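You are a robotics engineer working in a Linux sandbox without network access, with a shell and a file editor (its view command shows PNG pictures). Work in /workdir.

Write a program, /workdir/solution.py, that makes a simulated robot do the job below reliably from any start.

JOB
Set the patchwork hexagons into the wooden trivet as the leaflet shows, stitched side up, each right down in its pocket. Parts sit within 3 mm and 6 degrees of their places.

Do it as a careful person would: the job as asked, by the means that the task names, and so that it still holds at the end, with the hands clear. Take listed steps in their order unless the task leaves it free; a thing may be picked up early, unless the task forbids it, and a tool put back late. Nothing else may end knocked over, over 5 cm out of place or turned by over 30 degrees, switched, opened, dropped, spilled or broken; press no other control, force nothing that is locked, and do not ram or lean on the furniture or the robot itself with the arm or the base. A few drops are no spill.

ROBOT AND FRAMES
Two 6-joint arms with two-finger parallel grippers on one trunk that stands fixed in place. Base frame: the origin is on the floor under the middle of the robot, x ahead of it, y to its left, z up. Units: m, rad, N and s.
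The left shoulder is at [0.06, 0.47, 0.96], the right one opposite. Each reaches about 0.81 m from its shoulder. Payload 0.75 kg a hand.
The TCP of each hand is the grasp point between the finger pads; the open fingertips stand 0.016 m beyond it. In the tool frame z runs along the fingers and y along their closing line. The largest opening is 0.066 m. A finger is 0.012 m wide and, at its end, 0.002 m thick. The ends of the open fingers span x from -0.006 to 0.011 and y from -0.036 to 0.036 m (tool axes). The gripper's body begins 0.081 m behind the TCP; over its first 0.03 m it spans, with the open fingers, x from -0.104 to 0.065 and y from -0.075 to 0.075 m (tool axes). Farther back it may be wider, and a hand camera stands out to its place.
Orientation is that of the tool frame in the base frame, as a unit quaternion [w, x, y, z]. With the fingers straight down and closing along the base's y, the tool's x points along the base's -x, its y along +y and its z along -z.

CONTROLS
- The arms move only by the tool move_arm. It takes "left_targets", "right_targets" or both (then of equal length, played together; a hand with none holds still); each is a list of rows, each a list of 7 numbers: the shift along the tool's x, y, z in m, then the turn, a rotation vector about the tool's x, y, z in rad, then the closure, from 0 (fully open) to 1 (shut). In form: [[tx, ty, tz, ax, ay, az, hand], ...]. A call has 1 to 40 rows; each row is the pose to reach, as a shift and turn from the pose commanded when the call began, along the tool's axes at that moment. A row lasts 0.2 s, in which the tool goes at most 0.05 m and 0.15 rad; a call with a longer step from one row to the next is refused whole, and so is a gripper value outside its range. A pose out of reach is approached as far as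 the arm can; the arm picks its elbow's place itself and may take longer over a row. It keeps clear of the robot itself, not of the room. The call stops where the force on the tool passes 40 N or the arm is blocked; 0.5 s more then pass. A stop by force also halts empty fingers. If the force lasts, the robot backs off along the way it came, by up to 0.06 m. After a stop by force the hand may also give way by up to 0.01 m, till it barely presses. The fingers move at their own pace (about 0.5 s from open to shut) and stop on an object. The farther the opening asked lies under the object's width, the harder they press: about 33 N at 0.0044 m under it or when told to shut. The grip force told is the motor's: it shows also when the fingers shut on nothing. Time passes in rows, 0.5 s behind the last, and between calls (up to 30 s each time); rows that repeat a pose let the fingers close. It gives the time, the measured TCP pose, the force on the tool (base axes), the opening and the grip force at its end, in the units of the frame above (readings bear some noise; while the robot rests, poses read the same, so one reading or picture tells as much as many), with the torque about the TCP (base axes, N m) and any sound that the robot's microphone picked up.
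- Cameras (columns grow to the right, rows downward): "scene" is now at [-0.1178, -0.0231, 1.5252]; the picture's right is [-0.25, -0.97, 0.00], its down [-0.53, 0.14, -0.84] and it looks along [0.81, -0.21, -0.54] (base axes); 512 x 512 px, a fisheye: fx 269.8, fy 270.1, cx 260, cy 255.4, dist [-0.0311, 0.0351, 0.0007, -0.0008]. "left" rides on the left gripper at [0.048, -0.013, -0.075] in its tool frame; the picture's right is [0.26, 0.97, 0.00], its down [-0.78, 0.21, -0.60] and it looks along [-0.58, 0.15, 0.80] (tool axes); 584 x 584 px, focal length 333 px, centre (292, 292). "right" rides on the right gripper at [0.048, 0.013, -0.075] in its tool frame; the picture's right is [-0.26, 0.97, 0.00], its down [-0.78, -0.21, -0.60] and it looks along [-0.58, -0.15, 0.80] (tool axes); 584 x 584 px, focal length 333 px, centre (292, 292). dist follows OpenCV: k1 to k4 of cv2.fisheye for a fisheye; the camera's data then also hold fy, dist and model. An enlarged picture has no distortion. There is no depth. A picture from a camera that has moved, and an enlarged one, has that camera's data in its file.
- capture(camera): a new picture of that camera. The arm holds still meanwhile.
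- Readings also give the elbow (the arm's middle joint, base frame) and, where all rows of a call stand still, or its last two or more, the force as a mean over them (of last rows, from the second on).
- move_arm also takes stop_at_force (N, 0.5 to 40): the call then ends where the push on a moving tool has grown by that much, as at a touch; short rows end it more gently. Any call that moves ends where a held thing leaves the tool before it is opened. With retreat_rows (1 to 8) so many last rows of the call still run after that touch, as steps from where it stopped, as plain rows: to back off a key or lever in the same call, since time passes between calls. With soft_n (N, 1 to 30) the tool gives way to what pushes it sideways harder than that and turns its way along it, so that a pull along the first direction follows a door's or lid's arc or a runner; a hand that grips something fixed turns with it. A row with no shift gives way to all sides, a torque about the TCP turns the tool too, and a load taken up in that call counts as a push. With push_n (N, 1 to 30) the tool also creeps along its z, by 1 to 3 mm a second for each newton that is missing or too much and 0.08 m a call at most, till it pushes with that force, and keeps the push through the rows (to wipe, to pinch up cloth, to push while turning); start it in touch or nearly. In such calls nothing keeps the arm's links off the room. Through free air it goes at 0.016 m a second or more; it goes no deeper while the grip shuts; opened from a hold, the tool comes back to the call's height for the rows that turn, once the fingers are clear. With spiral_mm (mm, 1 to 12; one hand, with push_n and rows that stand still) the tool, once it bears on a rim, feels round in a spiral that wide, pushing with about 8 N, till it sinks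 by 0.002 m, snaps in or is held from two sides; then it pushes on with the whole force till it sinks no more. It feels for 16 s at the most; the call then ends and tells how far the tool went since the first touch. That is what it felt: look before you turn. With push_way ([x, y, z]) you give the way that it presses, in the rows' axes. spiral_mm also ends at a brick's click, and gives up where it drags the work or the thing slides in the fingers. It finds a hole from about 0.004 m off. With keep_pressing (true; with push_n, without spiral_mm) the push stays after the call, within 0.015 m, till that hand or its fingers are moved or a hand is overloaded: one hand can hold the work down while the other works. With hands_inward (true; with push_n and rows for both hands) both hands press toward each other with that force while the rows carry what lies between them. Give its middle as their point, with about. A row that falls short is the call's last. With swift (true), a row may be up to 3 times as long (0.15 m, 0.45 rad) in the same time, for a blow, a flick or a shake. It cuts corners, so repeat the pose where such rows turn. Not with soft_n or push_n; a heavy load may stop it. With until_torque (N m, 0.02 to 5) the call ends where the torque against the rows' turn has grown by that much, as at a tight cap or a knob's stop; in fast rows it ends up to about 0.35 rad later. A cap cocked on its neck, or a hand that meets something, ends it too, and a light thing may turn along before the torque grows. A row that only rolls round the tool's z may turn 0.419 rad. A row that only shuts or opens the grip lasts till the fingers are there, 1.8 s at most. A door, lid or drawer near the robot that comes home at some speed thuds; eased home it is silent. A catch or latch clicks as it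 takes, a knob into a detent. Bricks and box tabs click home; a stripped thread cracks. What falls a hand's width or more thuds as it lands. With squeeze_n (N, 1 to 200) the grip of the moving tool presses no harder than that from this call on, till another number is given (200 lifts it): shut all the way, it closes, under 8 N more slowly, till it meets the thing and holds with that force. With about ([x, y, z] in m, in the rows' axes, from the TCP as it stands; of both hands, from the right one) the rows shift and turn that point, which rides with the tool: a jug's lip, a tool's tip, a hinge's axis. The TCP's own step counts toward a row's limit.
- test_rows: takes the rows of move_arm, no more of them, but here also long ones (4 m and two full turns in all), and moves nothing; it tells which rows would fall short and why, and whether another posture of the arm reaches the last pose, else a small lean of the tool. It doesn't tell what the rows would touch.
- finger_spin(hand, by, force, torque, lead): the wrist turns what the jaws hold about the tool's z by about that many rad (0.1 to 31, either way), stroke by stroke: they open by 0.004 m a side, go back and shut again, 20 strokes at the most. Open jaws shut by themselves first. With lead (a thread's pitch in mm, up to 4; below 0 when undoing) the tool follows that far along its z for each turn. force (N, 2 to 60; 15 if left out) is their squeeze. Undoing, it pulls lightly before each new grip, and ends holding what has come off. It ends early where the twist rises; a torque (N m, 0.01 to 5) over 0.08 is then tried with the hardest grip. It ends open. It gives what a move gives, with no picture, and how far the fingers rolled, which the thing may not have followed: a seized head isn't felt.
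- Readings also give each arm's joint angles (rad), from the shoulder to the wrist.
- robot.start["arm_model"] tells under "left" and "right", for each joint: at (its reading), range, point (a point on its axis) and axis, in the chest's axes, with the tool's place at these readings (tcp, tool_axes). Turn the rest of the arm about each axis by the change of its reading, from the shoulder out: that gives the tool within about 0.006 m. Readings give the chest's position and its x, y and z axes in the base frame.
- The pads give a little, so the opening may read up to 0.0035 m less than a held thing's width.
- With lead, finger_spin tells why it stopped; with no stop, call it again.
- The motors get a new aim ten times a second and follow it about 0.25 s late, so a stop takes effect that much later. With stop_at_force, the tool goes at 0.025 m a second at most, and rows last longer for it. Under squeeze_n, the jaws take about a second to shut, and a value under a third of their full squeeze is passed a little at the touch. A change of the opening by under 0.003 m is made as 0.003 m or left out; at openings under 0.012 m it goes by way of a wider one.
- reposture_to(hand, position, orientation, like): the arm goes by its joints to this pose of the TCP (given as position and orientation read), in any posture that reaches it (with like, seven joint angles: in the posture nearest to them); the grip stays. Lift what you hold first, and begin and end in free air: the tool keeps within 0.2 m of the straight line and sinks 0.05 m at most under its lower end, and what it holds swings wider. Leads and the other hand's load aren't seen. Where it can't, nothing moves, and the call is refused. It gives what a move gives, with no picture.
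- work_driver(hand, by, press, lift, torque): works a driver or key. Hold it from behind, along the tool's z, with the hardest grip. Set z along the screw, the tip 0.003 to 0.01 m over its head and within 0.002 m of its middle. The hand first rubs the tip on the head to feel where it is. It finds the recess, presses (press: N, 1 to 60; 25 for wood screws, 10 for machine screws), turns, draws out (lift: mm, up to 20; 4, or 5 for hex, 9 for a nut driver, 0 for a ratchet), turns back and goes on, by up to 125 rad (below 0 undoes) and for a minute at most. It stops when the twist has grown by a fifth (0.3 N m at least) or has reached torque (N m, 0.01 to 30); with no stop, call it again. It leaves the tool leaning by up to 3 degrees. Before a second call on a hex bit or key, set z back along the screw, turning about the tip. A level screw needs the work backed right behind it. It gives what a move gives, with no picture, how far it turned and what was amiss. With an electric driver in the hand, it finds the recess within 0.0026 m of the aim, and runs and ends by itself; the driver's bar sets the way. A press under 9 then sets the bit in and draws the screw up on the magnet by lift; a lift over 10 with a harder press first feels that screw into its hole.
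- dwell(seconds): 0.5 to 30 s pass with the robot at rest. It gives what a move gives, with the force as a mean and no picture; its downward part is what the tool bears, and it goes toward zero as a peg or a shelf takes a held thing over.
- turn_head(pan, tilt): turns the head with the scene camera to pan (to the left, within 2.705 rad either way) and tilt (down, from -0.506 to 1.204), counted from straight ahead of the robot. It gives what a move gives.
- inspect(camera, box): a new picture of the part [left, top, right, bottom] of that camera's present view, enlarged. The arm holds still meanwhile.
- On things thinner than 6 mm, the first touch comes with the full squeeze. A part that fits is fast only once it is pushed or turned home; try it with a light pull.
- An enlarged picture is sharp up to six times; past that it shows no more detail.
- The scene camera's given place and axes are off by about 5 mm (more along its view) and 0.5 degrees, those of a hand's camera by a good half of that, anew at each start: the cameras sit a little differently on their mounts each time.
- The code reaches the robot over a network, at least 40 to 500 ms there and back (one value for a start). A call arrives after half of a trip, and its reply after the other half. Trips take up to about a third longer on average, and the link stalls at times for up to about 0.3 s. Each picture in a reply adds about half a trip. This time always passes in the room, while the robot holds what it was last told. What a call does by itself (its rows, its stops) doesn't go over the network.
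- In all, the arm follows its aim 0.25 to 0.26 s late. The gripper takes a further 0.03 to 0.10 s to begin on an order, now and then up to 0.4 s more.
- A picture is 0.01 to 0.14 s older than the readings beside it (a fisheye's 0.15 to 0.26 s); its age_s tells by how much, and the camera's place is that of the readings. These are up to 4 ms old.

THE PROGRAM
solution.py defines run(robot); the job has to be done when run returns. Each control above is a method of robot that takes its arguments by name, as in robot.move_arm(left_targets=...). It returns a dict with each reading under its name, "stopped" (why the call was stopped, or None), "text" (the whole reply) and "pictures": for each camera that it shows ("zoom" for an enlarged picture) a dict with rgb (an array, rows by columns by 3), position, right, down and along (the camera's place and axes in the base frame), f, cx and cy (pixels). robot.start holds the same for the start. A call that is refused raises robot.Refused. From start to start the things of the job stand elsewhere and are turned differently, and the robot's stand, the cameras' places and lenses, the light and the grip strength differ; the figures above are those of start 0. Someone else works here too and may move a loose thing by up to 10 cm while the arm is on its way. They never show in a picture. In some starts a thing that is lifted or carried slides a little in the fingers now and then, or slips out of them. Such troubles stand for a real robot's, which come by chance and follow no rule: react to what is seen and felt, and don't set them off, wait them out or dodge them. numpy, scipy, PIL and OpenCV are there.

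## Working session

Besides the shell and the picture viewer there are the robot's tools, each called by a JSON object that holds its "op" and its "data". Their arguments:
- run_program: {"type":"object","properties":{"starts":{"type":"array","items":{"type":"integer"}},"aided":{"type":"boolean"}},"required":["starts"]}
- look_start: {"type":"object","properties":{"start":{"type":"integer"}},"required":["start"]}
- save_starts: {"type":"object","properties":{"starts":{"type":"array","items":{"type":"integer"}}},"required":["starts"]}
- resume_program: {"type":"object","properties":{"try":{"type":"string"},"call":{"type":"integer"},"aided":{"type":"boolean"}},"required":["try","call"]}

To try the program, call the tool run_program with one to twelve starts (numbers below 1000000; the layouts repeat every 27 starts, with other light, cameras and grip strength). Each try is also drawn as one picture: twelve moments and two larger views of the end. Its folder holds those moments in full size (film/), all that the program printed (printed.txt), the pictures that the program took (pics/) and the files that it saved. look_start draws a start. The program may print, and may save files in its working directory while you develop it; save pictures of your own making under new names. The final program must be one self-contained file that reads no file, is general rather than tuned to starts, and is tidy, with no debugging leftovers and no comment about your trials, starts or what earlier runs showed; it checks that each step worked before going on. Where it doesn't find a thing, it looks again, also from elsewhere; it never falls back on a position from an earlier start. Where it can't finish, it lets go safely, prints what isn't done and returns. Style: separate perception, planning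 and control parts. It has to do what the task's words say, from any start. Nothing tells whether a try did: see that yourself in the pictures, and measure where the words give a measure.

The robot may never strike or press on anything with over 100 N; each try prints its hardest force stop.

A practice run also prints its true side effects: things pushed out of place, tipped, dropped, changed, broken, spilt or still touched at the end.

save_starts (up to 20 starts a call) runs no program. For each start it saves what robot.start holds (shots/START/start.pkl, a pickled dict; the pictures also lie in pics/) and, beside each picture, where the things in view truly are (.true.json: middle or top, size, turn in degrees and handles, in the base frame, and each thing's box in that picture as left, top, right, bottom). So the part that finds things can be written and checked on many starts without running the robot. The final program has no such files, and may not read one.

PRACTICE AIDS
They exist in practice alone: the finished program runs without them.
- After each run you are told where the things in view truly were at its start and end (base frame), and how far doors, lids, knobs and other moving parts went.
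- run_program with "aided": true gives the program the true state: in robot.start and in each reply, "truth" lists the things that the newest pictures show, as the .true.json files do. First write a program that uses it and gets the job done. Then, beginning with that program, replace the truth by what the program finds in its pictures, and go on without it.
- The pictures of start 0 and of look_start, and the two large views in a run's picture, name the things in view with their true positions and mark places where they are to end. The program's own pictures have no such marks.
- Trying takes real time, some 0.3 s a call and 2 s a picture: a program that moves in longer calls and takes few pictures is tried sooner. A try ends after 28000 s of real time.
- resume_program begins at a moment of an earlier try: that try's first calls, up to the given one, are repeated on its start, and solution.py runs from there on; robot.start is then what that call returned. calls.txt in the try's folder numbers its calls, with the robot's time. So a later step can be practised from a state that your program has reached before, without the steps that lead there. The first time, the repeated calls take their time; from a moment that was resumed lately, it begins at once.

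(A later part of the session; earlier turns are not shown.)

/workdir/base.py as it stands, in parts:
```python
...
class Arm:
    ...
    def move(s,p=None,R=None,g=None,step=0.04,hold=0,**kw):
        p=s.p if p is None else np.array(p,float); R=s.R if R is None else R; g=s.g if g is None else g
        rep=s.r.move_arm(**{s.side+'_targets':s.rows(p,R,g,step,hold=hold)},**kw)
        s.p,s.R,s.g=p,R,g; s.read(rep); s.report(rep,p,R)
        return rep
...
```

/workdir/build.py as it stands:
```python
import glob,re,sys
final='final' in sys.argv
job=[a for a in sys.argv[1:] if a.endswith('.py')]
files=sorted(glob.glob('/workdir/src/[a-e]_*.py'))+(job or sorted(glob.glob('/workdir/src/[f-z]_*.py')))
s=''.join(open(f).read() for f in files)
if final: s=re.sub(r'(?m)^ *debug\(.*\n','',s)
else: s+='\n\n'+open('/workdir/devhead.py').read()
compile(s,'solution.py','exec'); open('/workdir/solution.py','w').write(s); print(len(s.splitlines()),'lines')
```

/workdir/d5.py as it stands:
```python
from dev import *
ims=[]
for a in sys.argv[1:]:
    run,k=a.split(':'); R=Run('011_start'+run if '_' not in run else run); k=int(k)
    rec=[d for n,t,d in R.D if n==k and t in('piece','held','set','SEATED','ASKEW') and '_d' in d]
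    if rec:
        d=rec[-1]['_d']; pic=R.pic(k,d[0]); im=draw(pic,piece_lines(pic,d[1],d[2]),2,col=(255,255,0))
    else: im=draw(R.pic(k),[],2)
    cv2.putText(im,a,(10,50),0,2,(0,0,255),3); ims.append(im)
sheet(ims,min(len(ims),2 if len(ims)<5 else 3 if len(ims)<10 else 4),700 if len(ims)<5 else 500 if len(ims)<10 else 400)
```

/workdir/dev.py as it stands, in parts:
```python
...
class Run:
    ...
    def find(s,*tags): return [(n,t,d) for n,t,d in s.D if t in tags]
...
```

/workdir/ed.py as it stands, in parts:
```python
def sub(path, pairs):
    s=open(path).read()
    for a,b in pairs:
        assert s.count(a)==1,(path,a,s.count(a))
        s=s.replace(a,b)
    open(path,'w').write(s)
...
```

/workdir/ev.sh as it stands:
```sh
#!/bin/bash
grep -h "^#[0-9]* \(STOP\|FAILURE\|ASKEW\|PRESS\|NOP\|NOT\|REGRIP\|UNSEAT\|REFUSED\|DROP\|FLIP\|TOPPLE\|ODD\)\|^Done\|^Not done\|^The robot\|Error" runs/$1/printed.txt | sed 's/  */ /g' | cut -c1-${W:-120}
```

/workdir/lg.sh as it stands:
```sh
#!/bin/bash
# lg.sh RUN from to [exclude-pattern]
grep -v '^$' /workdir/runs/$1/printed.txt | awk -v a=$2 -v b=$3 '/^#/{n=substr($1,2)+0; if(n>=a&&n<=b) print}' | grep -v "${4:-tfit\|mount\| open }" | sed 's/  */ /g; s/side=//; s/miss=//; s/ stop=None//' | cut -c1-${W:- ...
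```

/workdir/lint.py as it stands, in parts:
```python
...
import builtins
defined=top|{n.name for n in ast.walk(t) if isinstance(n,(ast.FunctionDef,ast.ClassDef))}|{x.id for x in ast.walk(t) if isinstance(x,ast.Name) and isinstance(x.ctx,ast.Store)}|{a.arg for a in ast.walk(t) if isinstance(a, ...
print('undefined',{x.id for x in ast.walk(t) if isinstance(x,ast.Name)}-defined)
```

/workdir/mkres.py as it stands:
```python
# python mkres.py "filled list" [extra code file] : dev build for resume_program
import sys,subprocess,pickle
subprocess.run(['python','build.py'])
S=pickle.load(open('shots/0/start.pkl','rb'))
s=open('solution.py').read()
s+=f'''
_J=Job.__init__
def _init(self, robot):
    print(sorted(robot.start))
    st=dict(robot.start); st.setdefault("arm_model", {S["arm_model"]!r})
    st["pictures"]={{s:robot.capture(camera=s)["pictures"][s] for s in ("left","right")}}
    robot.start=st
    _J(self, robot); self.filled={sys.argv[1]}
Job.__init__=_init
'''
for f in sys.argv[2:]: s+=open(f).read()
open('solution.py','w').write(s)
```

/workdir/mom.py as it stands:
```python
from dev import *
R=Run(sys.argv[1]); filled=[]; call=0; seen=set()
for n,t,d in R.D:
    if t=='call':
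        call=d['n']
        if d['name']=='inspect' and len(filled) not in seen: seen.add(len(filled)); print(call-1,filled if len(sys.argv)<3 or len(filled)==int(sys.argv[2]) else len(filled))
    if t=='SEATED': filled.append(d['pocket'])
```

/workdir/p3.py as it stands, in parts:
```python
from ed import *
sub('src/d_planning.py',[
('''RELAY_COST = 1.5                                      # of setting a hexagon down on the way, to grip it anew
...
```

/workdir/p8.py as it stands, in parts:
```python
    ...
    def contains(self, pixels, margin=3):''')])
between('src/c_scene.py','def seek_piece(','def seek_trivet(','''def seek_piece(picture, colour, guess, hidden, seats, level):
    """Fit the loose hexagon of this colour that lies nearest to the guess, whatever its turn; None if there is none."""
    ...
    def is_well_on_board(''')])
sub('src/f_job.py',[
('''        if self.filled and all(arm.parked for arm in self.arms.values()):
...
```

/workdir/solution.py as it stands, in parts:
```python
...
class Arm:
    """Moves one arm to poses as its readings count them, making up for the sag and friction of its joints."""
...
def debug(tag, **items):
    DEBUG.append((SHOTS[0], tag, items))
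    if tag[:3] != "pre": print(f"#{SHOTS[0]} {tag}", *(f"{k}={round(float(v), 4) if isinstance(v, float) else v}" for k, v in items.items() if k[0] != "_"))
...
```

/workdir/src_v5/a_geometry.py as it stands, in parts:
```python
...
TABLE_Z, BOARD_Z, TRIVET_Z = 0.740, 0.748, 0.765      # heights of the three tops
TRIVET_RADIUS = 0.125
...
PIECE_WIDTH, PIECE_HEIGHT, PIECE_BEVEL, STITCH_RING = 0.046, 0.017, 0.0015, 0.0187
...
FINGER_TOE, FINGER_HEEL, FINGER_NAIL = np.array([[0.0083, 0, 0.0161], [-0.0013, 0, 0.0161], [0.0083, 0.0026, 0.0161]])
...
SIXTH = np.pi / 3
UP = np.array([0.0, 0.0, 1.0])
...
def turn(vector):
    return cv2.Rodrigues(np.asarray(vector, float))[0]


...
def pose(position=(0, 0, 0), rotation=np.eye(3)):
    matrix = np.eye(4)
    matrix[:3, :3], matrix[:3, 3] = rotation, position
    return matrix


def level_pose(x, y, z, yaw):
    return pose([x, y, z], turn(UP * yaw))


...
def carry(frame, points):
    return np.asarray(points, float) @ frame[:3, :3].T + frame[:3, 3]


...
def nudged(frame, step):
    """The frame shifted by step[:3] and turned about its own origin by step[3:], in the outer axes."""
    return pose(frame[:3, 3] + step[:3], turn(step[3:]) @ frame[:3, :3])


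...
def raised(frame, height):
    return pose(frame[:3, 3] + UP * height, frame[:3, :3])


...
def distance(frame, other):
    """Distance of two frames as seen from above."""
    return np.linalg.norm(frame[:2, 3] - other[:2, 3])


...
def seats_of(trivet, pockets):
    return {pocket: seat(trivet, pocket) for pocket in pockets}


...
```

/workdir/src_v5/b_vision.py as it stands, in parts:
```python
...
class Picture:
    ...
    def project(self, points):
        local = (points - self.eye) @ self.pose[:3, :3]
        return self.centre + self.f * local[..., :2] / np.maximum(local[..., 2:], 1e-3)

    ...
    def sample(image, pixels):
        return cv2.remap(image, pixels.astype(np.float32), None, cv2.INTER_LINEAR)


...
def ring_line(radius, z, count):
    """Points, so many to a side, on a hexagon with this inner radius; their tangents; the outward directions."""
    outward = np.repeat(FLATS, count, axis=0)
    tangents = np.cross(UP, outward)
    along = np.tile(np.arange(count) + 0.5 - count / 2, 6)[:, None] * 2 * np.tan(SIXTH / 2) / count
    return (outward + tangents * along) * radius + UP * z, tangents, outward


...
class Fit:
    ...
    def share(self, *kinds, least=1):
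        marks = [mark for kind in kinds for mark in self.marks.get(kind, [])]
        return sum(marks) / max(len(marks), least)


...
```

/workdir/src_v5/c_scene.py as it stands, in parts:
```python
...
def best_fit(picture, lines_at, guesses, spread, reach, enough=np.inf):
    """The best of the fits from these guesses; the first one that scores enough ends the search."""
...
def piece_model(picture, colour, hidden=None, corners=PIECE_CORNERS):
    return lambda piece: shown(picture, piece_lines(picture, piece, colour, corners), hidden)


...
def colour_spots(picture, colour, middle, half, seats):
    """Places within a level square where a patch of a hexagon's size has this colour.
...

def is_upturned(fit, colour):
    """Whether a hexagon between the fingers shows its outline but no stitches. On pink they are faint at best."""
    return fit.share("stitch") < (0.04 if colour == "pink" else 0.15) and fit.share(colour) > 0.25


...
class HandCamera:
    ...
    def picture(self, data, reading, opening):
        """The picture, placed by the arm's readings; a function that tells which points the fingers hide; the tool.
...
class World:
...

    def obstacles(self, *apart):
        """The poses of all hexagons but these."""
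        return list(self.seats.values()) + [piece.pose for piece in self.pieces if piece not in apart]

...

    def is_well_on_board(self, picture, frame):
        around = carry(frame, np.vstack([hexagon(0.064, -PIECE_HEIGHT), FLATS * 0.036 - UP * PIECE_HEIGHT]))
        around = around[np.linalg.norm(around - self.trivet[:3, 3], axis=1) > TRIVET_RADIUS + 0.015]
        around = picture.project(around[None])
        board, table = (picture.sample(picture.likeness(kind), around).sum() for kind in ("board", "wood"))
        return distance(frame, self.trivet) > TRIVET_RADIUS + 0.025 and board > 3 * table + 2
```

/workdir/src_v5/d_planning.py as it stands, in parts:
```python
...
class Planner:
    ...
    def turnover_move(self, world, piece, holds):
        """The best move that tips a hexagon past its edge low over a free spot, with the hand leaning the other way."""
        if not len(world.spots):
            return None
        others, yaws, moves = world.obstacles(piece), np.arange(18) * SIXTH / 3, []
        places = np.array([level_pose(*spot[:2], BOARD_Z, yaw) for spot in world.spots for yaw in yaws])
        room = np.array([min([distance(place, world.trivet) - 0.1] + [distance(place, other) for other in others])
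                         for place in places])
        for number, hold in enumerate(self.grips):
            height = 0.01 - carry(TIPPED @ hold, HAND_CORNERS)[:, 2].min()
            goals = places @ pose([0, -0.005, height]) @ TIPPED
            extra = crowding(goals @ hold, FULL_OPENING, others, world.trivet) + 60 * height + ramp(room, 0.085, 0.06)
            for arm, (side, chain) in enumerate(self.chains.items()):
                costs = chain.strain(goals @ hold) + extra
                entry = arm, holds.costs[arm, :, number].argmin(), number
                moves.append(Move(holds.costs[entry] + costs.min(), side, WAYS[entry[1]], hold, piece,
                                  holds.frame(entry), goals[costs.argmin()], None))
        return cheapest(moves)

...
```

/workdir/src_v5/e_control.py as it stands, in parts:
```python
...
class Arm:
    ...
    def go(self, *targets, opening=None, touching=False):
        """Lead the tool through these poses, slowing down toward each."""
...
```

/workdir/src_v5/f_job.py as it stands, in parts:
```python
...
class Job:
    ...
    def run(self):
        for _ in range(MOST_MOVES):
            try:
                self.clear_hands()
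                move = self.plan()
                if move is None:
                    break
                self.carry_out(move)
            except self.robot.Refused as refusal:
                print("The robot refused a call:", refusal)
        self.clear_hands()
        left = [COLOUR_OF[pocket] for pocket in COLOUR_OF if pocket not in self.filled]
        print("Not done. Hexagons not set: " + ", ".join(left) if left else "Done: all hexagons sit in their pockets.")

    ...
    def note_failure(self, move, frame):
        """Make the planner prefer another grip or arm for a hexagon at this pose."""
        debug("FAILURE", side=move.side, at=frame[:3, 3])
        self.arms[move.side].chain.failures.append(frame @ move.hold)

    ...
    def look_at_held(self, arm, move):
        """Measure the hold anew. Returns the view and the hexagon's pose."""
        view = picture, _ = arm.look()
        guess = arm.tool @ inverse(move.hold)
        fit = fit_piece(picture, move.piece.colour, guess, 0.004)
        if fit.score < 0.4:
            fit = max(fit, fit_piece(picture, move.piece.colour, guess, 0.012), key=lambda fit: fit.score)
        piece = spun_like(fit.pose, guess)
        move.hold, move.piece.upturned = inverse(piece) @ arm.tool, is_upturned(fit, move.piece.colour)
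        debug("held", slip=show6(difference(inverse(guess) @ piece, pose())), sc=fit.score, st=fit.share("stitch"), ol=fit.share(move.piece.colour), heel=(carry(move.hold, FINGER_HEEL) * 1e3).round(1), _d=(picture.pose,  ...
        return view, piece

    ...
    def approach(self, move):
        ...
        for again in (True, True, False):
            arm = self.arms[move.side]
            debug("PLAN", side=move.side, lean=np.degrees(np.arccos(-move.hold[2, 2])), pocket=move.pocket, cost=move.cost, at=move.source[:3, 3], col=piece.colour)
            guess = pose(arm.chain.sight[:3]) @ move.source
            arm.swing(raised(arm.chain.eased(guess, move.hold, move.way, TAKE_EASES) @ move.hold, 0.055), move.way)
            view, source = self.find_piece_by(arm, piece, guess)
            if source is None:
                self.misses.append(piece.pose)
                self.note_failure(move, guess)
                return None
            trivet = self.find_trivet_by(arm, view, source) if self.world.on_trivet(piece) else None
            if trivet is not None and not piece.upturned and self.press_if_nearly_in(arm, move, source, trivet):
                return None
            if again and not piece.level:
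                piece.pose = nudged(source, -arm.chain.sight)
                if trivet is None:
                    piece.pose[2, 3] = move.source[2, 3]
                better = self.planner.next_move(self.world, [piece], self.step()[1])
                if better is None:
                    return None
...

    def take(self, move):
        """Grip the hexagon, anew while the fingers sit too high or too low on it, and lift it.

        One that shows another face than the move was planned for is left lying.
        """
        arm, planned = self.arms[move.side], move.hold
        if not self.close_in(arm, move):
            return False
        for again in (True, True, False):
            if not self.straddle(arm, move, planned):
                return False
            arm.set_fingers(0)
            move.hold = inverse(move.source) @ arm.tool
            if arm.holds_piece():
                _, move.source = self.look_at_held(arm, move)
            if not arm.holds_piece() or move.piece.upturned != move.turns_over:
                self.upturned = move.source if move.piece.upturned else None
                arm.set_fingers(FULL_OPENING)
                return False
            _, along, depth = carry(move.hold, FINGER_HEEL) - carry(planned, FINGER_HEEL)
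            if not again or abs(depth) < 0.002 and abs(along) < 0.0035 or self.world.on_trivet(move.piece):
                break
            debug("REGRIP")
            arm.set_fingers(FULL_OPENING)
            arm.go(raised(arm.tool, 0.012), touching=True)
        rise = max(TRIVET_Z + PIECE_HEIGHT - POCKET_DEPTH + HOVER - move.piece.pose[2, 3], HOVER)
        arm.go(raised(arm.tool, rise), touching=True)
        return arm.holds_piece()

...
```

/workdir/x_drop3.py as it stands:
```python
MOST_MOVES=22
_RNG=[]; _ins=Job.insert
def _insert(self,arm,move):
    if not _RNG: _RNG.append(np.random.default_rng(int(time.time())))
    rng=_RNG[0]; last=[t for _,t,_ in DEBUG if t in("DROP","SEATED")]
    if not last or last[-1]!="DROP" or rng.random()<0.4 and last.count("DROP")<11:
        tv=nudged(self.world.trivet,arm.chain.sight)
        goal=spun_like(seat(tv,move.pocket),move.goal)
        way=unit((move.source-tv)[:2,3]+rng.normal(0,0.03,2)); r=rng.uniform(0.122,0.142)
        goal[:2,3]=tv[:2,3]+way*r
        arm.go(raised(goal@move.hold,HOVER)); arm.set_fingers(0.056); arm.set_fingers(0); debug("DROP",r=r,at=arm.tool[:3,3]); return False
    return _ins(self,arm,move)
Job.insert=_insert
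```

```bash
cd /workdir && export OMP_NUM_THREADS=1 && python - <<'E'
from ed import *
sub('src/c_scene.py',[
('''    def is_well_on_board(self, picture, frame):
''','''    def is_well_on_board(self, picture, frame):
        if distance(frame, self.trivet) < TRIVET_RADIUS + 0.025:
            return False
'''),
("        return distance(frame, self.trivet) > TRIVET_RADIUS + 0.025 and board > 3 * table + 2\n","        return board > 3 * table + 2\n"),
('''def is_upturned(fit, colour):
    """Whether a hexagon between the fingers shows its outline but no stitches. On pink they are faint at best."""
    return fit.share("stitch") < (0.04 if colour == "pink" else 0.15) and fit.share(colour) > 0.25
''','''def is_upturned(picture, fit, colour):
    """Whether a hexagon between the fingers shows its outline but no stitches. On pink they fade in bright light."""
    ring = picture.project(carry(fit.pose, ring_line(STITCH_RING, 0, 4)[0]))
    washed_out = np.median(picture.sample(picture.raw, ring[None]).min(-1)) > 215
    return fit.share("stitch") < (0.04 if colour == "pink" else 0.15) and fit.share(colour) > 0.25 and not washed_out
'''),
])
sub('src/f_job.py',[
("is_upturned(fit, move.piece.colour)","is_upturned(picture, fit, move.piece.colour)"),
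('''            except self.robot.Refused as refusal:
                print("The robot refused a call:", refusal)
''','''            except (self.robot.Refused, cv2.error, ValueError) as trouble:    # a refused call, or an unusable view
                print("Beginning the move anew:", trouble)
'''),
])
E
sed -i 's/\^The robot/^Beginning/' ev.sh; sed -i "s/'refusal'/'trouble'/" lint.py
diff <(cat src_v5pre/*.py | grep -v 'debug(') <(cat src/*.py | grep -v 'debug(') | grep '^>' | cut -c1-125 | head -0
grep -a "SEATED" runs/026_start57/printed.txt | sed 's/ miss.*//' | tr '\n' ' '; python mkres.py "[(0.5,0),(-0.5,0),(0,-1),(0,1),(-1.5,0),(1.5,0),(1,1),(-1,-1),(1,-1)]"
```

```text
#11 SEATED pocket=(0.5, 0) #20 SEATED pocket=(-0.5, 0) #29 SEATED pocket=(0, -1) #45 SEATED pocket=(0, 1) #55 SEATED pocket=(1.5, 0) #70 SEATED pocket=(-1.5, 0) #81 SEATED pocket=(1, -1) #91 SEATED pocket=(-1, -1) #100 SEATED pocket=(1, 1) 1533 lines
```

{"op": "resume_program", "data": {"try": "026_start57", "call": 270}}

```text
start 57: the program ran to its end; ended at 658 s after 117 calls; force stops 0; side effects: none; picture: runs/027_start57/film.png
truly, at the start (base frame, m): trivet base middle [0.47, 0.15, 0.756], turned -90.0 degrees; yellow hexagon middle [0.504, 0.337, 0.756], turned 118.0 degrees; yellow hexagon middle [0.587, 0.337, 0.756], turned 105.0 degrees; red hexagon middle [0.462, -0.122, 0.756], turned 123.0 degrees; red hexagon middle [0.611, -0.038, 0.756], turned 58.0 degrees; pink hexagon middle [0.559, -0.159, 0.756], turned 11.0 degrees; pink hexagon middle [0.42, 0.337, 0.756], turned 103.0 degrees; blue hexagon middle [0.545, 0.414, 0.756], turned 164.0 degrees; blue hexagon middle [0.284, -0.036, 0.755], turned 71.0 degrees; blue hexagon middle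 [0.337, 0.337, 0.756], turned 136.0 degrees; blue hexagon middle [0.42, -0.037, 0.756], turned 100.0 degrees; green hexagon middle [0.462, 0.422, 0.756], turned 138.0 degrees; green hexagon middle [0.434, -0.252, 0.749], turned -144.0 degrees; green hexagon middle [0.368, 0.441, 0.756], turned -178.0 degrees; green hexagon middle [0.504, -0.037, 0.756], turned 98.0 degrees; trivet parts board middle [0.462, 0.15, 0.744], turned -90.0 degrees
truly, at the end (base frame, m): trivet base middle [0.472, 0.152, 0.756], turned -91.0 degrees; yellow hexagon middle [0.484, 0.152, 0.766], turned 89.0 degrees; yellow hexagon middle [0.434, 0.152, 0.766], turned 89.0 degrees; red hexagon middle [0.459, 0.109, 0.766], turned 149.0 degrees; red hexagon middle [0.46, 0.195, 0.766], turned 29.0 degrees; pink hexagon middle [0.384, 0.153, 0.766], turned 29.0 degrees; pink hexagon middle [0.535, 0.151, 0.766], turned 89.0 degrees; blue hexagon middle [0.51, 0.195, 0.766], turned 149.0 degrees; blue hexagon middle [0.409, 0.11, 0.766], turned 29.0 degrees; blue hexagon middle [0.41, 0.196, 0.766], turned 149.0 degrees; blue hexagon middle [0.509, 0.108, 0.766], turned 149.0 degrees; green hexagon middle [0.486, 0.238, 0.766], turned 89.0 degrees; green hexagon middle [0.433, 0.065, 0.766], turned -91.0 degrees; green hexagon middle [0.435, 0.239, 0.766], turned 149.0 degrees; green hexagon middle [0.483, 0.065, 0.766], turned 89.0 degrees; red napkin middle [0.595, 0.574, 0.762], its own corners [[0.506, 0.659, 0.759], [0.505, 0.494, 0.744], [0.674, 0.494, 0.771], [0.67, 0.659, 0.779]], 42% lying open
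```

```bash
cd /workdir && ./ev.sh 027_start57; rm -rf src_v6 && cp -r src src_v6; diff <(cat src_v5pre/*.py | grep -v 'debug(') <(cat src/*.py | grep -v 'debug(') | grep -v '^---\|^[0-9]' | sed 's/  */ /g' | cut -c1-150 | grep -v '"""' | sed -n 1,14p
```

```text
#5 PRESS pocket=(-1, 1) miss=[ -0.7 0.2 -1.0 | -0.5 0.1 0.5]
#11 REGRIP
#41 REGRIP
Done: all hexagons sit in their pockets.
< # A finger in the tool frame, y counted from its pad: the two corners and the thickness of its tip, and the
> # A finger in the tool frame, y counted from its pad: two inner corners and an outer corner of its tip, and the
< FINGER_TOE, FINGER_HEEL, FINGER_TIP = np.array([0.0083, 0, 0.0161]), np.array([-0.0013, 0, 0.0161]), 0.0026
> FINGER_TOE, FINGER_HEEL, FINGER_NAIL = np.array([[0.0083, 0, 0.0161], [-0.0013, 0, 0.0161], [0.0083, 0.0026, 0.0161]])
> 
> # Outermost points of one half of the gripper's body and camera, in the tool frame.
> HAND_PROFILE = [(-0.0966, -0.0853), (-0.1064, -0.1062), (-0.07, -0.1), (0.066, -0.072), (0.066, -0.11)]
> HAND_CORNERS = np.array([[x, y, z] for x, z in HAND_PROFILE for y in (0, 0.021)])
> 
< HAND_CORNERS = np.array([[x, y, z] for y in (0, 0.021) # of one half of the gripper's body and camera
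< for x, z in ((-0.0966, -0.0853), (-0.1064, -0.1062), (-0.07, -0.1), (0.066, -0.072), (0.066, -0.11))])
< def tilt_of(frame):
< return np.arccos(np.clip(frame[2, 2], -1, 1))
< 
```

```bash
cd /workdir && cat x_drop.py; echo; cat x_drop2.py; python mom.py 026_start64 2 | sed -n 5,9p
```

```text
MOST_MOVES=45
_go=Arm.go; _RNG=[]
def _dropgo(self,*targets,**kw):
    if not _RNG: _RNG.append(np.random.default_rng(int(time.time())))
    rng=_RNG[0]
    if self.holds_piece() and len(targets)==1 and distance(targets[0],self.tool)>0.06 and rng.random()<0.55 and len([1 for _,t,_ in DEBUG if t=="DROP"])<14:
        share=rng.uniform(0.4,1.0)
        _go(self,self.chain.sweep(self.tool,targets[0])(share))
        self.set_fingers(0.056); self.set_fingers(0); debug("DROP",share=share,at=self.tool[:3,3])
        return False
    return _go(self,*targets,**kw)
Arm.go=_dropgo

MOST_MOVES=22
_go=Arm.go; _RNG=[]; _JOB=[]; _ins=Job.insert
def _insert(self,arm,move):
    if not _RNG: _RNG.append(np.random.default_rng(int(time.time())))
    rng=_RNG[0]; last=[t for _,t,_ in DEBUG if t in("DROP","SEATED")]
    if not last or last[-1]!="DROP" or rng.random()<0.3:
        goal=spun_like(seat(nudged(self.world.trivet,arm.chain.sight),move.pocket),move.goal)
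        near=min(self.filled,key=lambda p:distance(seat(self.world.trivet,p),goal)+rng.uniform(0,0.03))
        over=seat(nudged(self.world.trivet,arm.chain.sight),near)[:3,3]
        goal[:3,3]+=(over-goal[:3,3])*rng.uniform(0.3,1.1)+np.r_[rng.normal(0,0.008,2),0]
        arm.go(raised(goal@move.hold,HOVER)); arm.set_fingers(0.056); arm.set_fingers(0); debug("DROP",at=arm.tool[:3,3]); return False
    return _ins(self,arm,move)
Job.insert=_insert
108 4
131 5
152 6
173 7
194 8
```

```bash
cd /workdir && python mkres.py "[(0.5,0),(-0.5,0),(0,-1),(0,1)]" x_drop.py
```

```text
1533 lines
```

{"op": "resume_program", "data": {"try": "026_start64", "call": 108}}

```text
start 64: the program ran to its end; ended at 887 s after 425 calls; force stops 0; side effects: none; picture: runs/028_start64/film.png
truly, at the start (base frame, m): trivet base middle [0.52, 0.1, 0.756], turned -90.0 degrees; yellow hexagon middle [0.554, 0.287, 0.756], turned 118.0 degrees; yellow hexagon middle [0.637, 0.287, 0.756], turned 105.0 degrees; red hexagon middle [0.512, -0.172, 0.756], turned 123.0 degrees; red hexagon middle [0.649, -0.076, 0.756], turned 177.0 degrees; pink hexagon middle [0.605, -0.177, 0.756], turned -147.0 degrees; pink hexagon middle [0.47, 0.287, 0.756], turned 103.0 degrees; blue hexagon middle [0.595, 0.372, 0.756], turned 107.0 degrees; blue hexagon middle [0.364, -0.074, 0.756], turned -23.0 degrees; blue hexagon middle [0.387, 0.287, 0.756], turned 136.0 degrees; blue hexagon middle [0.47, -0.087, 0.756], turned 100.0 degrees; green hexagon middle [0.512, 0.372, 0.756], turned 138.0 degrees; green hexagon middle [0.523, -0.286, 0.749], turned -71.0 degrees; green hexagon middle [0.405, 0.387, 0.756], turned -119.0 degrees; green hexagon middle [0.539,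 -0.078, 0.756], turned -172.0 degrees; trivet parts board middle [0.512, 0.1, 0.744], turned -90.0 degrees
truly, at the end (base frame, m): trivet base middle [0.52, 0.1, 0.756], turned -90.0 degrees; yellow hexagon middle [0.532, 0.1, 0.766], turned 90.0 degrees; yellow hexagon middle [0.482, 0.101, 0.766], turned 90.0 degrees; red hexagon middle [0.508, 0.144, 0.766], turned 150.0 degrees; red hexagon middle [0.507, 0.057, 0.766], turned -150.0 degrees; pink hexagon middle [0.432, 0.101, 0.766], turned -150.0 degrees; pink hexagon middle [0.582, 0.1, 0.766], turned 30.0 degrees; blue hexagon middle [0.557, 0.057, 0.766], turned 90.0 degrees; blue hexagon middle [0.457, 0.057, 0.766], turned -90.0 degrees; blue hexagon middle [0.457, 0.144, 0.766], turned 150.0 degrees; blue hexagon middle [0.557, 0.144, 0.766], turned 149.0 degrees; green hexagon middle [0.532, 0.187, 0.766], turned 150.0 degrees; green hexagon middle [0.532, 0.013, 0.766], turned -30.0 degrees; green hexagon middle [0.482, 0.187, 0.766], turned -150.0 degrees; green hexagon middle [0.482, 0.014, 0.766], turned -150.0 degrees; red napkin middle [0.645, 0.524, 0.762], its own corners [[0.556, 0.609, 0.759], [0.555, 0.444, 0.744], [0.724, 0.444, 0.771], [0.72, 0.609, 0.779]], 42% lying open
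```

```bash
cd /workdir && W=70 ./ev.sh 028_start64 | grep -v REGRIP | tr '\n' ';'; grep -a "held" runs/028_start64/printed.txt | sed 's/.* st=\([0-9.]*\).*/\1/' | sort -n | head -3; python mom.py 026_start72 2 | sed -n 7,9p; python mkres.py "[(0.5,0),(-0.5,0),(0,-1),(0,1),(1.5,0),(-1.5,0)]" x_drop3.py
```

```text
#8 DROP share=0.8634 at=[0.449 0.071 0.817];#22 DROP share=0.9211 at=[0.574 0.122 0.822];#35 DROP share=0.8146 at=[0.462 0.031 0.821];#41 DROP share=0.9295 at=[0.546 0.067 0.822];#56 DROP share=0.4671 at=[ 0.409 -0.025 0.815];#61 DROP share=0.7883 at=[0.581 0.128 0.823];#65 DROP share=0.8439 at=[0.478 0.14 0.822];#78 DROP share=0.4456 at=[0.422 0.011 0.816];#82 DROP share=0.8594 at=[0.449 0.134 0.82 ];#133 DROP share=0.4949 at=[0.451 0.305 0.818];#138 DROP share=0.5056 at=[0.469 0.252 0.815];#144 DROP share=0.7518 at=[0.47 0.198 0.816];Done: all hexagons sit in their pockets.;0.5345
0.6962
0.7167
149 6
175 7
196 8
1533 lines
```

```bash
cd /workdir && sed -i 's/MOST_MOVES=22/MOST_MOVES=40/' x_drop3.py && python mkres.py "[(0.5,0),(-0.5,0),(0,-1),(0,1),(1.5,0),(-1.5,0)]" x_drop3.py && cat >> solution.py <<'E'
_hop=Arm.hop
def _h(self,*a): debug("ODD",what="hop"); return _hop(self,*a)
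Arm.hop=_h
E
```

```text
1533 lines
```

{"op": "resume_program", "data": {"try": "026_start72", "call": 149}}

```text
start 72: the program ran to its end; ended at 1154 s after 465 calls; force stops 0; side effects: none; picture: runs/029_start72/film.png
truly, at the start (base frame, m): trivet base middle [0.47, 0.1, 0.756], turned -90.0 degrees; yellow hexagon middle [0.504, 0.287, 0.756], turned 118.0 degrees; yellow hexagon middle [0.62, 0.315, 0.756], turned -99.0 degrees; red hexagon middle [0.462, -0.172, 0.756], turned 123.0 degrees; red hexagon middle [0.587, -0.087, 0.756], turned 124.0 degrees; pink hexagon middle [0.536, -0.196, 0.756], turned 89.0 degrees; pink hexagon middle [0.42, 0.287, 0.756], turned 103.0 degrees; blue hexagon middle [0.551, 0.389, 0.756], turned 107.0 degrees; blue hexagon middle [0.308, -0.093, 0.756], turned -147.0 degrees; blue hexagon middle [0.3, 0.283, 0.756], turned -39.0 degrees; blue hexagon middle [0.424, -0.072, 0.756], turned -117.0 degrees; green hexagon middle [0.457, 0.412, 0.756], turned -14.0 degrees; green hexagon middle [0.365, -0.2, 0.756], turned 101.0 degrees; green hexagon middle [0.328, 0.381, 0.756], turned 133.0 degrees; green hexagon middle [0.504, -0.087, 0.756], turned 98.0 degrees; trivet parts board middle [0.462, 0.1, 0.744], turned -90.0 degrees
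truly, at the end (base frame, m): trivet base middle [0.474, 0.098, 0.756], turned -90.0 degrees; yellow hexagon middle [0.436, 0.098, 0.766], turned 90.0 degrees; yellow hexagon middle [0.486, 0.098, 0.766], turned -90.0 degrees; red hexagon middle [0.462, 0.141, 0.766], turned -150.0 degrees; red hexagon middle [0.461, 0.055, 0.766], turned 149.0 degrees; pink hexagon middle [0.386, 0.098, 0.766], turned 150.0 degrees; pink hexagon middle [0.537, 0.097, 0.766], turned 90.0 degrees; blue hexagon middle [0.511, 0.054, 0.766], turned 90.0 degrees; blue hexagon middle [0.411, 0.141, 0.766], turned -150.0 degrees; blue hexagon middle [0.411, 0.055, 0.766], turned -30.0 degrees; blue hexagon middle [0.511, 0.141, 0.766], turned 30.0 degrees; green hexagon middle [0.543, 0.23, 0.771], turned -21.0 degrees; green hexagon middle [0.436, 0.011, 0.766], turned 90.0 degrees; green hexagon middle [0.486, 0.184, 0.766], turned 150.0 degrees; green hexagon middle [0.487, 0.011, 0.766], turned 90.0 degrees; red napkin middle [0.595, 0.524, 0.762], its own corners [[0.506, 0.609, 0.759], [0.505, 0.444, 0.744], [0.674, 0.443, 0.771], [0.67, 0.609, 0.779]], 42% lying open
```

```bash
cd /workdir && W=75 ./ev.sh 029_start72 | grep -v REGRIP | tr '\n' ';'; echo; grep -a "survey\|PLAN\| piece \|NOP" runs/029_start72/printed.txt | tail -22 | sed 's/  */ /g' | cut -c1-135
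```

```text
#6 NOPIECE;#6 FAILURE side=right at=[ 0.417 -0.072 0.765];#11 DROP r=0.1343 at=[0.374 0.001 0.818];#26 DROP r=0.1267 at=[ 0.404 -0.022 0.835];#42 DROP r=0.1405 at=[0.41 0.241 0.821];#47 DROP r=0.1383 at=[0.373 0.222 0.817];#63 DROP r=0.1358 at=[0.374 0.001 0.817];#70 DROP r=0.1331 at=[ 0.386 -0.005 0.817];#76 DROP r=0.1227 at=[ 0.436 -0.016 0.817];#92 DROP r=0.1396 at=[ 0.494 -0.047 0.817];#108 DROP r=0.138 at=[0.466 0.238 0.821];#114 DROP r=0.1303 at=[0.496 0.224 0.823];#119 DROP r=0.1286 at=[0.514 0.219 0.825];#133 DROP r=0.1235 at=[0.421 0.217 0.824];#146 DROP r=0.1391 at=[0.524 0.21 0.82 ];#149 NOPIECE;#149 FAILURE side=left at=[0.558 0.238 0.771];#152 NOPIECE;#152 FAILURE side=left at=[0.558 0.238 0.771];#155 NOPIECE;#155 FAILURE side=left at=[0.558 0.238 0.771];#158 NOPIECE;#158 FAILURE side=left at=[0.558 0.238 0.771];#160 NOPIECE;#160 FAILURE side=left at=[0.471 0.009 0.798];#162 NOPIECE;#162 FAILURE side=left at=[0.423 0.012 0.793];#164 NOPIECE;#164 FAILURE side=left at=[0.473 0.181 0.791];Not done. Hexagons not set: green;
#151 survey tv=[0.455 0.097] yaw=-0.4 q=0.6799 p=g0.70 spots=315
#151 PLAN side=left lean=33.0 pocket=(-0.5, 2) cost=0.3667 at=[0.552 0.239 0.765] col=green
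#152 NOPIECE
#154 survey tv=[0.455 0.097] yaw=-0.4 q=0.6797 p=g0.39 spots=315
#154 PLAN side=left lean=28.0 pocket=(-0.5, 2) cost=0.4542 at=[0.552 0.239 0.765] col=green
#155 NOPIECE
#157 survey tv=[0.455 0.097] yaw=-0.4 q=0.6775 p=g0.11 spots=315
#157 PLAN side=left lean=33.0 pocket=(-0.5, 2) cost=0.4834 at=[0.552 0.239 0.765] col=green
#158 NOPIECE
#159 survey tv=[0.455 0.097] yaw=-0.4 q=0.6777 p=g0.10~ spots=335
#159 PLAN side=left lean=33.0 pocket=(-0.5, 2) cost=0.3271 at=[0.465 0.01 0.792] col=green
#160 NOPIECE
#161 survey tv=[0.455 0.097] yaw=-0.3 q=0.6801 p=g0.10~ spots=336
#161 PLAN side=left lean=33.0 pocket=(-0.5, 2) cost=0.3239 at=[0.416 0.01 0.792] col=green
#162 NOPIECE
#163 survey tv=[0.455 0.097] yaw=-0.4 q=0.676 p=g0.10~ spots=336
#163 PLAN side=left lean=33.0 pocket=(-0.5, 2) cost=0.3252 at=[0.467 0.18 0.792] col=green
#164 NOPIECE
#166 survey tv=[0.455 0.097] yaw=-0.4 q=0.6806 p= spots=336
#169 survey tv=[0.455 0.096] yaw=-0.4 q=0.6474 p=g0.62~ spots=337
#172 survey tv=[0.456 0.099] yaw=-0.4 q=0.6462 p=g0.60~ spots=192
#175 survey tv=[0.454 0.097] yaw=-0.8 q=0.6231 p= spots=340
```

```bash
cd /workdir && export OMP_NUM_THREADS=1 && python d5.py 029_start72:148 029_start72:149 029_start72:152 029_start72:158
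```

```text
(no output)
```

View /workdir/my/a.png

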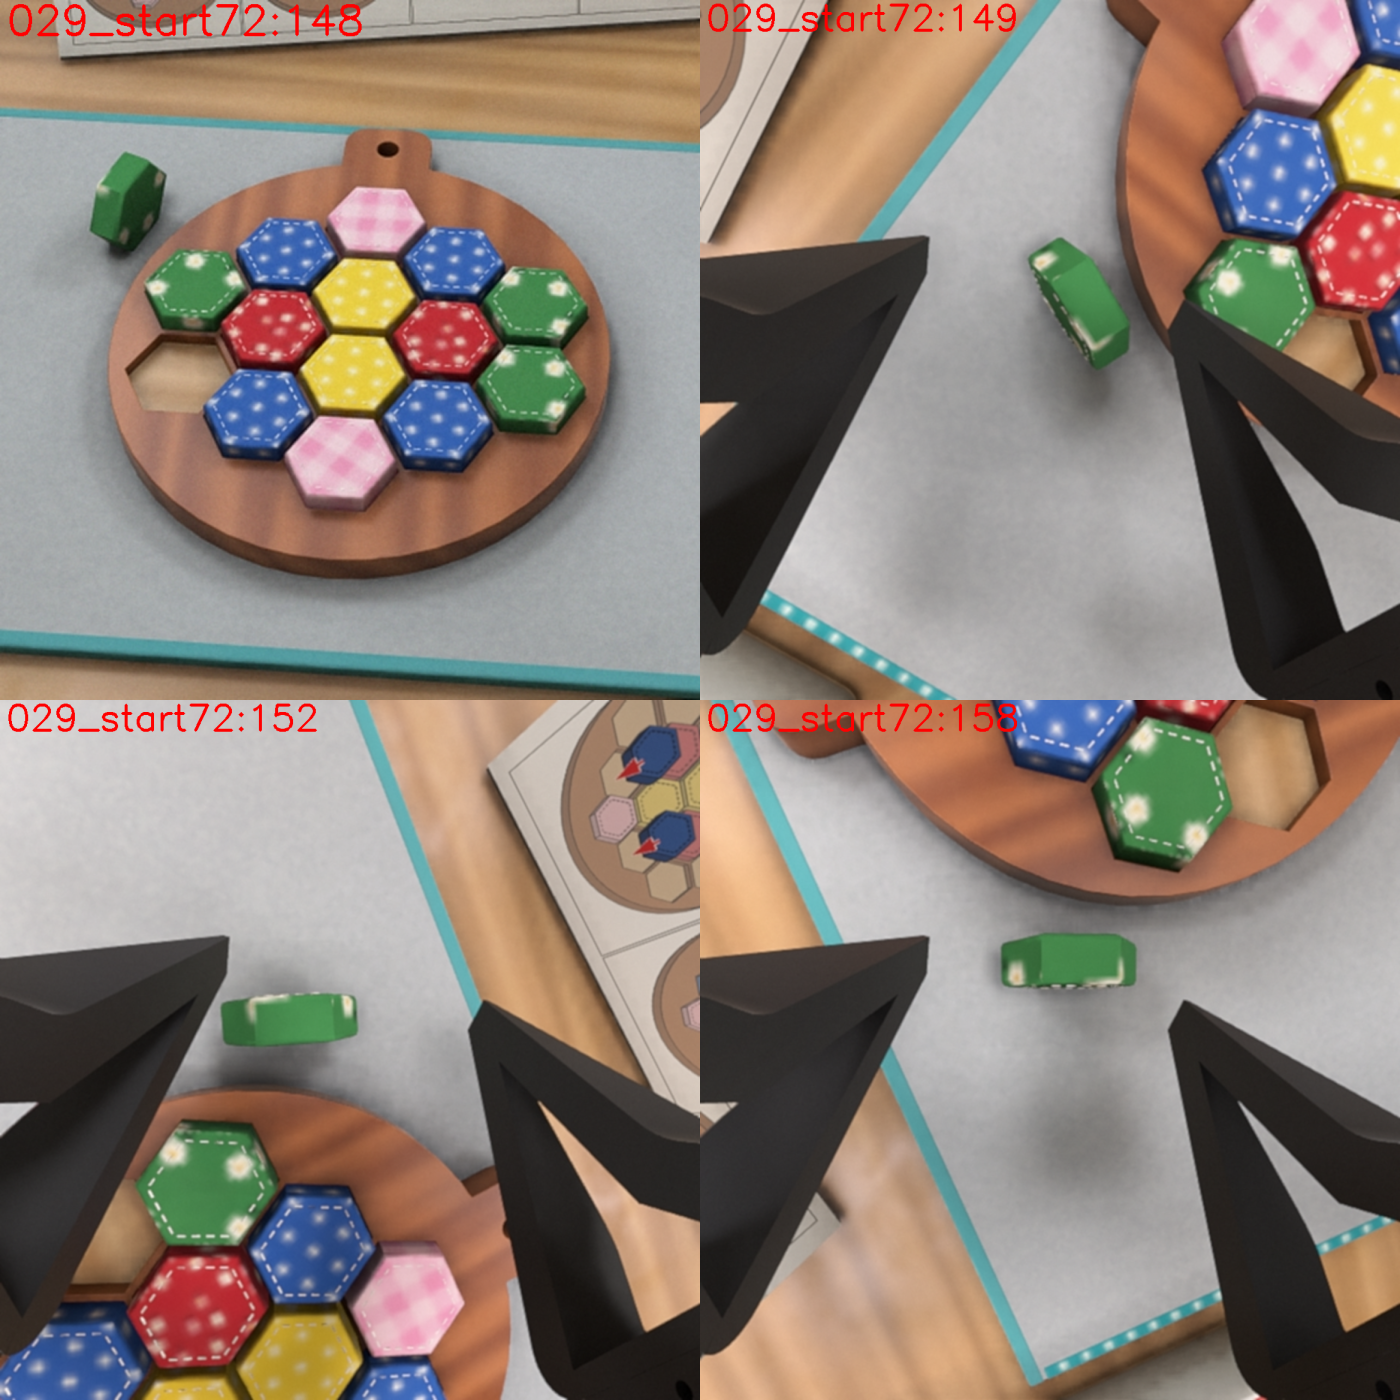

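```bash
cd /workdir && export OMP_NUM_THREADS=1 && python - <<'E'
from ed import *
sub('src/c_scene.py',[
('''def is_upturned(''','''def seek_standing_piece(picture, colour, near, hidden, seats):
    """The middle and the axis of a hexagon of this colour that stands on its edge near this pose; None if none does."""
    standing = pose(rotation=turn([0, np.pi / 2, 0])) @ pose(UP * PIECE_HEIGHT / 2)
    for place in colour_spots(picture, colour, near[:3, 3] + UP * (PIECE_WIDTH - PIECE_HEIGHT) / 2, 0.05, seats):
        guesses = [level_pose(*place - UP * PIECE_HEIGHT / 2, yaw) @ standing for yaw in np.arange(12) * SIXTH / 2]
        fit = best_fit(picture, piece_model(picture, colour, hidden), guesses, [0.01] * 3 + [0.3, 0.02, 0.02], 0.008)
        debug("stand", ol=fit.share(colour), at=fit.pose[:3, 3], _d=(picture.pose, fit.pose, colour))
        if fit.share(colour) > 0.5:
            return carry(fit.pose, -UP * PIECE_HEIGHT / 2), fit.pose[:3, 2]
    return None


def is_upturned('''),
('''    def obstacles(self, *apart):''','''    def room(self, place, *apart):
        """How far a place lies from the nearest hexagon but these; the trivet's rim counts like a hexagon's."""
        gaps = np.linalg.norm([(other[:3, 3] - place)[:2] for other in [self.trivet] + self.obstacles(*apart)], axis=1)
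        return min(gaps[0] - TRIVET_RADIUS + PIECE_WIDTH / 2, *gaps)

    def obstacles(self, *apart):'''),
])
sub('src/d_planning.py',[
('''        room = np.array([min([distance(place, world.trivet) - 0.1] + [distance(place, other) for other in others])
                         for place in places])
''','''        room = np.repeat([world.room(spot, piece) for spot in world.spots], len(yaws))
''')])
sub('src/f_job.py',[
('''                self.note_failure(move, guess)
                return None
''','''                self.note_failure(move, guess)
                self.topple_if_standing(arm, piece, view, guess)
                return None
'''),
('''    def take(self, move):''','''    def topple_if_standing(self, arm, piece, view, near):
        """Tip a hexagon that has come to stand on its edge over with the fingertips, to the side with more room."""
        seats = seats_of(nudged(self.world.trivet, arm.chain.sight), self.filled)
        found = seek_standing_piece(view[0], piece.colour, near, view[1], seats)
        if found is not None:
            middle, axis = found
            way = max(axis, -axis, key=lambda way: self.world.room(middle + 0.03 * way, piece))
            debug("TOPPLE", at=middle, way=way)
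            tool = pose(middle + UP * 0.012 - arm.tool[:3, :3] @ FINGER_HEEL, arm.tool[:3, :3])
            behind, beyond = (pose(along * way) @ tool for along in (-0.032, 0.012))
            if arm.go(raised(behind, 0.035), opening=0.012) and arm.go(behind):
                arm.go(beyond, touching=True)

    def take(self, move):'''),
])
E
cat > t12.py <<'E'
from dev import *
for name in ['029_start72','026_start61','026_start80','026_start72','026_start57','026_start58']:
    R=Run(name)
    for n,t,d in R.find('NOPIECE'):
        at=[x for m,tt,x in R.D if tt=='FAILURE' and m==n][0]['at']; col=[x for m,tt,x in R.D if tt=='PLAN' and m<n][-1]['col']
        pic=R.pic(n); t0=time.time()
        def debug(tag,**k): print('   ',round(k['ol'],2),end='')
        r=seek_standing_piece(pic,col,pose(at),None,{}); print(name,n,col,r,round(time.time()-t0,1))
E
python t12.py; grep -n "" runs/029_start72/calls.txt | sed -n '1,3p' | cut -c1-100; python - <<'E'
from dev import *
R=Run('029_start72'); print([(n,d['n'],d['name']) for n,t,d in R.D if t=='call' and 146<=n<=148])
E
```

```text
029_start72 6 blue None 0.0
029_start72 149 green (array([0.5409, 0.2273, 0.7703]), array([ 0.3551,  0.9337, -0.0458])) 0.5
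029_start72 152 green (array([0.5394, 0.2347, 0.7666]), array([0.3264, 0.9452, 0.0061])) 0.4
029_start72 155 green (array([0.5411, 0.2348, 0.7656]), array([ 0.3336,  0.9425, -0.021 ])) 0.4
029_start72 158 green (array([0.5394, 0.2304, 0.7731]), array([-0.3596, -0.9321,  0.0435])) 0.4
029_start72 160 green None 0.7
029_start72 162 green None 0.3
029_start72 164 green None 0.3
026_start61 119 green None 0.4
026_start80 74 blue None 0.0
026_start72 64 blue None 0.4
026_start57 59 pink None 0.0
026_start58 52 pink None 0.0
1:1 2.4 s reposture_to
2:2 5.1 s reposture_to
3:3 6.6 s turn_head
[(146, 413, 'capture'), (146, 414, 'move_arm'), (146, 415, 'move_arm'), (146, 416, 'move_arm'), (146, 417, 'move_arm'), (146, 418, 'move_arm'), (146, 419, 'reposture_to'), (147, 420, 'inspect'), (148, 421, 'inspect'), (148, 422, 'reposture_to')]
```

```bash
cd /workdir && sed -n '562,571p' runs/029_start72/calls.txt | tr '\n' ';'; python mkres.py "[p for p in COLOUR_OF if p!=(-0.5,2)]"
```

```text
562 1051.6 s capture;563 1053.9 s move_arm;564 1057.5 s move_arm;565 1059.0 s move_arm;566 1062.3 s move_arm;567 1064.7 s move_arm;568 1067.1 s reposture_to;569 1067.5 s inspect;570 1068.9 s inspect;571 1072.6 s reposture_to;1563 lines
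```

{"op": "resume_program", "data": {"try": "029_start72", "call": 568}}

```text
start 72: the program ran to its end; ended at 1140 s after 39 calls; force stops 0; side effects: none; picture: runs/030_start72/film.png
truly, at the start (base frame, m): trivet base middle [0.47, 0.1, 0.756], turned -90.0 degrees; yellow hexagon middle [0.504, 0.287, 0.756], turned 118.0 degrees; yellow hexagon middle [0.62, 0.315, 0.756], turned -99.0 degrees; red hexagon middle [0.462, -0.172, 0.756], turned 123.0 degrees; red hexagon middle [0.587, -0.087, 0.756], turned 124.0 degrees; pink hexagon middle [0.536, -0.196, 0.756], turned 89.0 degrees; pink hexagon middle [0.42, 0.287, 0.756], turned 103.0 degrees; blue hexagon middle [0.551, 0.389, 0.756], turned 107.0 degrees; blue hexagon middle [0.308, -0.093, 0.756], turned -147.0 degrees; blue hexagon middle [0.3, 0.283, 0.756], turned -39.0 degrees; blue hexagon middle [0.424, -0.072, 0.756], turned -117.0 degrees; green hexagon middle [0.457, 0.412, 0.756], turned -14.0 degrees; green hexagon middle [0.365, -0.2, 0.756], turned 101.0 degrees; green hexagon middle [0.328, 0.381, 0.756], turned 133.0 degrees; green hexagon middle [0.504, -0.087, 0.756], turned 98.0 degrees; trivet parts board middle [0.462, 0.1, 0.744], turned -90.0 degrees
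truly, at the end (base frame, m): trivet base middle [0.48, 0.091, 0.756], turned -90.0 degrees; yellow hexagon middle [0.441, 0.091, 0.766], turned 90.0 degrees; yellow hexagon middle [0.491, 0.092, 0.766], turned -90.0 degrees; red hexagon middle [0.467, 0.134, 0.766], turned -150.0 degrees; red hexagon middle [0.467, 0.048, 0.766], turned 150.0 degrees; pink hexagon middle [0.391, 0.091, 0.766], turned 150.0 degrees; pink hexagon middle [0.541, 0.092, 0.766], turned 90.0 degrees; blue hexagon middle [0.517, 0.048, 0.766], turned 90.0 degrees; blue hexagon middle [0.417, 0.135, 0.766], turned -149.0 degrees; blue hexagon middle [0.416, 0.048, 0.766], turned -30.0 degrees; blue hexagon middle [0.516, 0.135, 0.766], turned 30.0 degrees; green hexagon middle [0.441, 0.178, 0.766], turned -90.0 degrees; green hexagon middle [0.442, 0.004, 0.766], turned 90.0 degrees; green hexagon middle [0.491, 0.178, 0.766], turned 150.0 degrees; green hexagon middle [0.492, 0.005, 0.766], turned 90.0 degrees; red napkin middle [0.595, 0.524, 0.762], its own corners [[0.506, 0.609, 0.759], [0.505, 0.444, 0.744], [0.674, 0.443, 0.771], [0.67, 0.609, 0.779]], 42% lying open
```

```bash
cd /workdir && W=140 ./lg.sh 030_start72 0 30 "tfit\|mount\| open \|swing\| move \|check"
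```

```text
#5 UNSEAT pockets=[(-1, 1)]
#5 survey tv=[0.455 0.096] yaw=-0.3 q=0.6588 p=b1.09~ g1.01~ spots=332
#5 PLAN left lean=33.0 pocket=(-1, 1) cost=0.8613 at=[0.405 0.134 0.782] col=blue
#6 piece d=[ 7.7 3.6 -2.0 |-13.3 -1.4 -11.3] sc=0.8201 st=0.991 ol=0.7469
#6 PRESS pocket=(-1, 1) [ -0.5 1.5 3.9 | 12.2 1.5 -0.7]
#7 SEATED pocket=(-1, 1) [ 0.8 0.2 -0.0 | 0.0 -0.0 0.1] sc=0.8103 free=[ 0.8 0.0 -0.5 | 2.7 0.0 0.1]
#9 survey tv=[0.459 0.092] yaw=-0.1 q=0.6712 p=g1.05~ spots=338
#9 PLAN left lean=22.0 pocket=(-0.5, 2) cost=1.1905 at=[0.531 0.209 0.765] col=green
#10 piece d=[ -8.1 18.6 3.7 |-32.1 18.5 -8.0] sc=0.7393 st=0.8423 ol=0.6878
#11 piece d=[ 2.5 -5.0 2.0 | 0.6 0.0 -1.4] sc=0.6887 st=0.7965 ol=0.6347
#11 straddle off=[ 0.7 -0. 2.2]
#11 shut o=0.045
#12 held slip=[ 1.4 0.4 0.2 | -0.0 -1.1 0.7] sc=0.747 st=0.8572 ol=0.6919 heel=[-0.2 -2.1 -4.6]
#13 held slip=[ -0.0 0.1 -0.1 | -0.1 -0.7 0.0] sc=0.6997 st=0.8706 ol=0.6142 heel=[-0.2 -2.2 -4.5]
#13 set [ 14.2 -5.3 38.7 | -1.3 -3.0 -1.9] sight=[ 9.4 10.9 -3.4 | 0.8 1.2 1.5]
#14 held slip=[ -0.0 -0.0 -0.1 | 0.4 -0.7 -0.1] sc=0.7339 st=0.8561 ol=0.6728 heel=[-0.2 -2.2 -4.4]
#14 set [ -1.9 -0.1 9.5 | 0.2 -0.9 -0.7] sight=[ 10.8 10.5 -3.5 | 1.1 1.3 1.6]
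#15 held slip=[ -0.0 0.0 -0.2 | 0.8 -0.2 -0.0] sc=0.753 st=0.8732 ol=0.6929 heel=[-0.2 -2.2 -4.2]
#15 set [ -0.2 0.1 1.8 | 0.8 -0.4 -0.5] sight=[ 10.7 10.4 -3.5 | 1.2 1.4 1.5]
#16 SEATED pocket=(-0.5, 2) [ -0.2 0.2 -0.0 | 0.0 0.0 0.3] sc=0.7065 free=[ -0.2 -0.0 -0.6 | 3.9 -0.5 0.4]
#18 survey tv=[0.46 0.091] yaw=0.1 q=0.692 p= spots=359
```

```bash
cd /workdir && cat > x_stand.py <<'E'
MOST_MOVES=22
_up=is_upturned; _to=Job.turn_over; _FL=[]; _T=TIPPED; _tm=Planner.turnover_move
def _force(colour): return _FL.count(colour)<(2 if colour=="green" else 1)
def is_upturned(picture,fit,colour):
    return True if _force(colour) else _up(picture,fit,colour)
def _turn(self,move):
    _FL.append(move.piece.colour); _to(self,move)
def _plan(self,world,piece,holds):
    global TIPPED
    TIPPED=pose(rotation=turn([-1.57,0,0])) if _force(piece.colour) else _T
    m=_tm(self,world,piece,holds)
    if m and _force(piece.colour): m.goal[2,3]=BOARD_Z+0.031; m.turns_over=True
    return m
Job.turn_over=_turn; Planner.turnover_move=_plan
E
python mom.py 026_start75 2 | sed -n 6,7p; grep -a SEATED runs/026_start75/printed.txt | sed 's/ miss.*//' | head -5 | tr '\n' ' '
```

```text
118 5
139 6
#9 SEATED pocket=(0.5, 0) #18 SEATED pocket=(-0.5, 0) #28 SEATED pocket=(0, -1) #38 SEATED pocket=(0, 1) #47 SEATED pocket=(-1.5, 0) 
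```

```bash
cd /workdir && python mkres.py "[(0.5,0),(-0.5,0),(0,-1),(0,1),(-1.5,0)]" x_stand.py
```

```text
1563 lines
```

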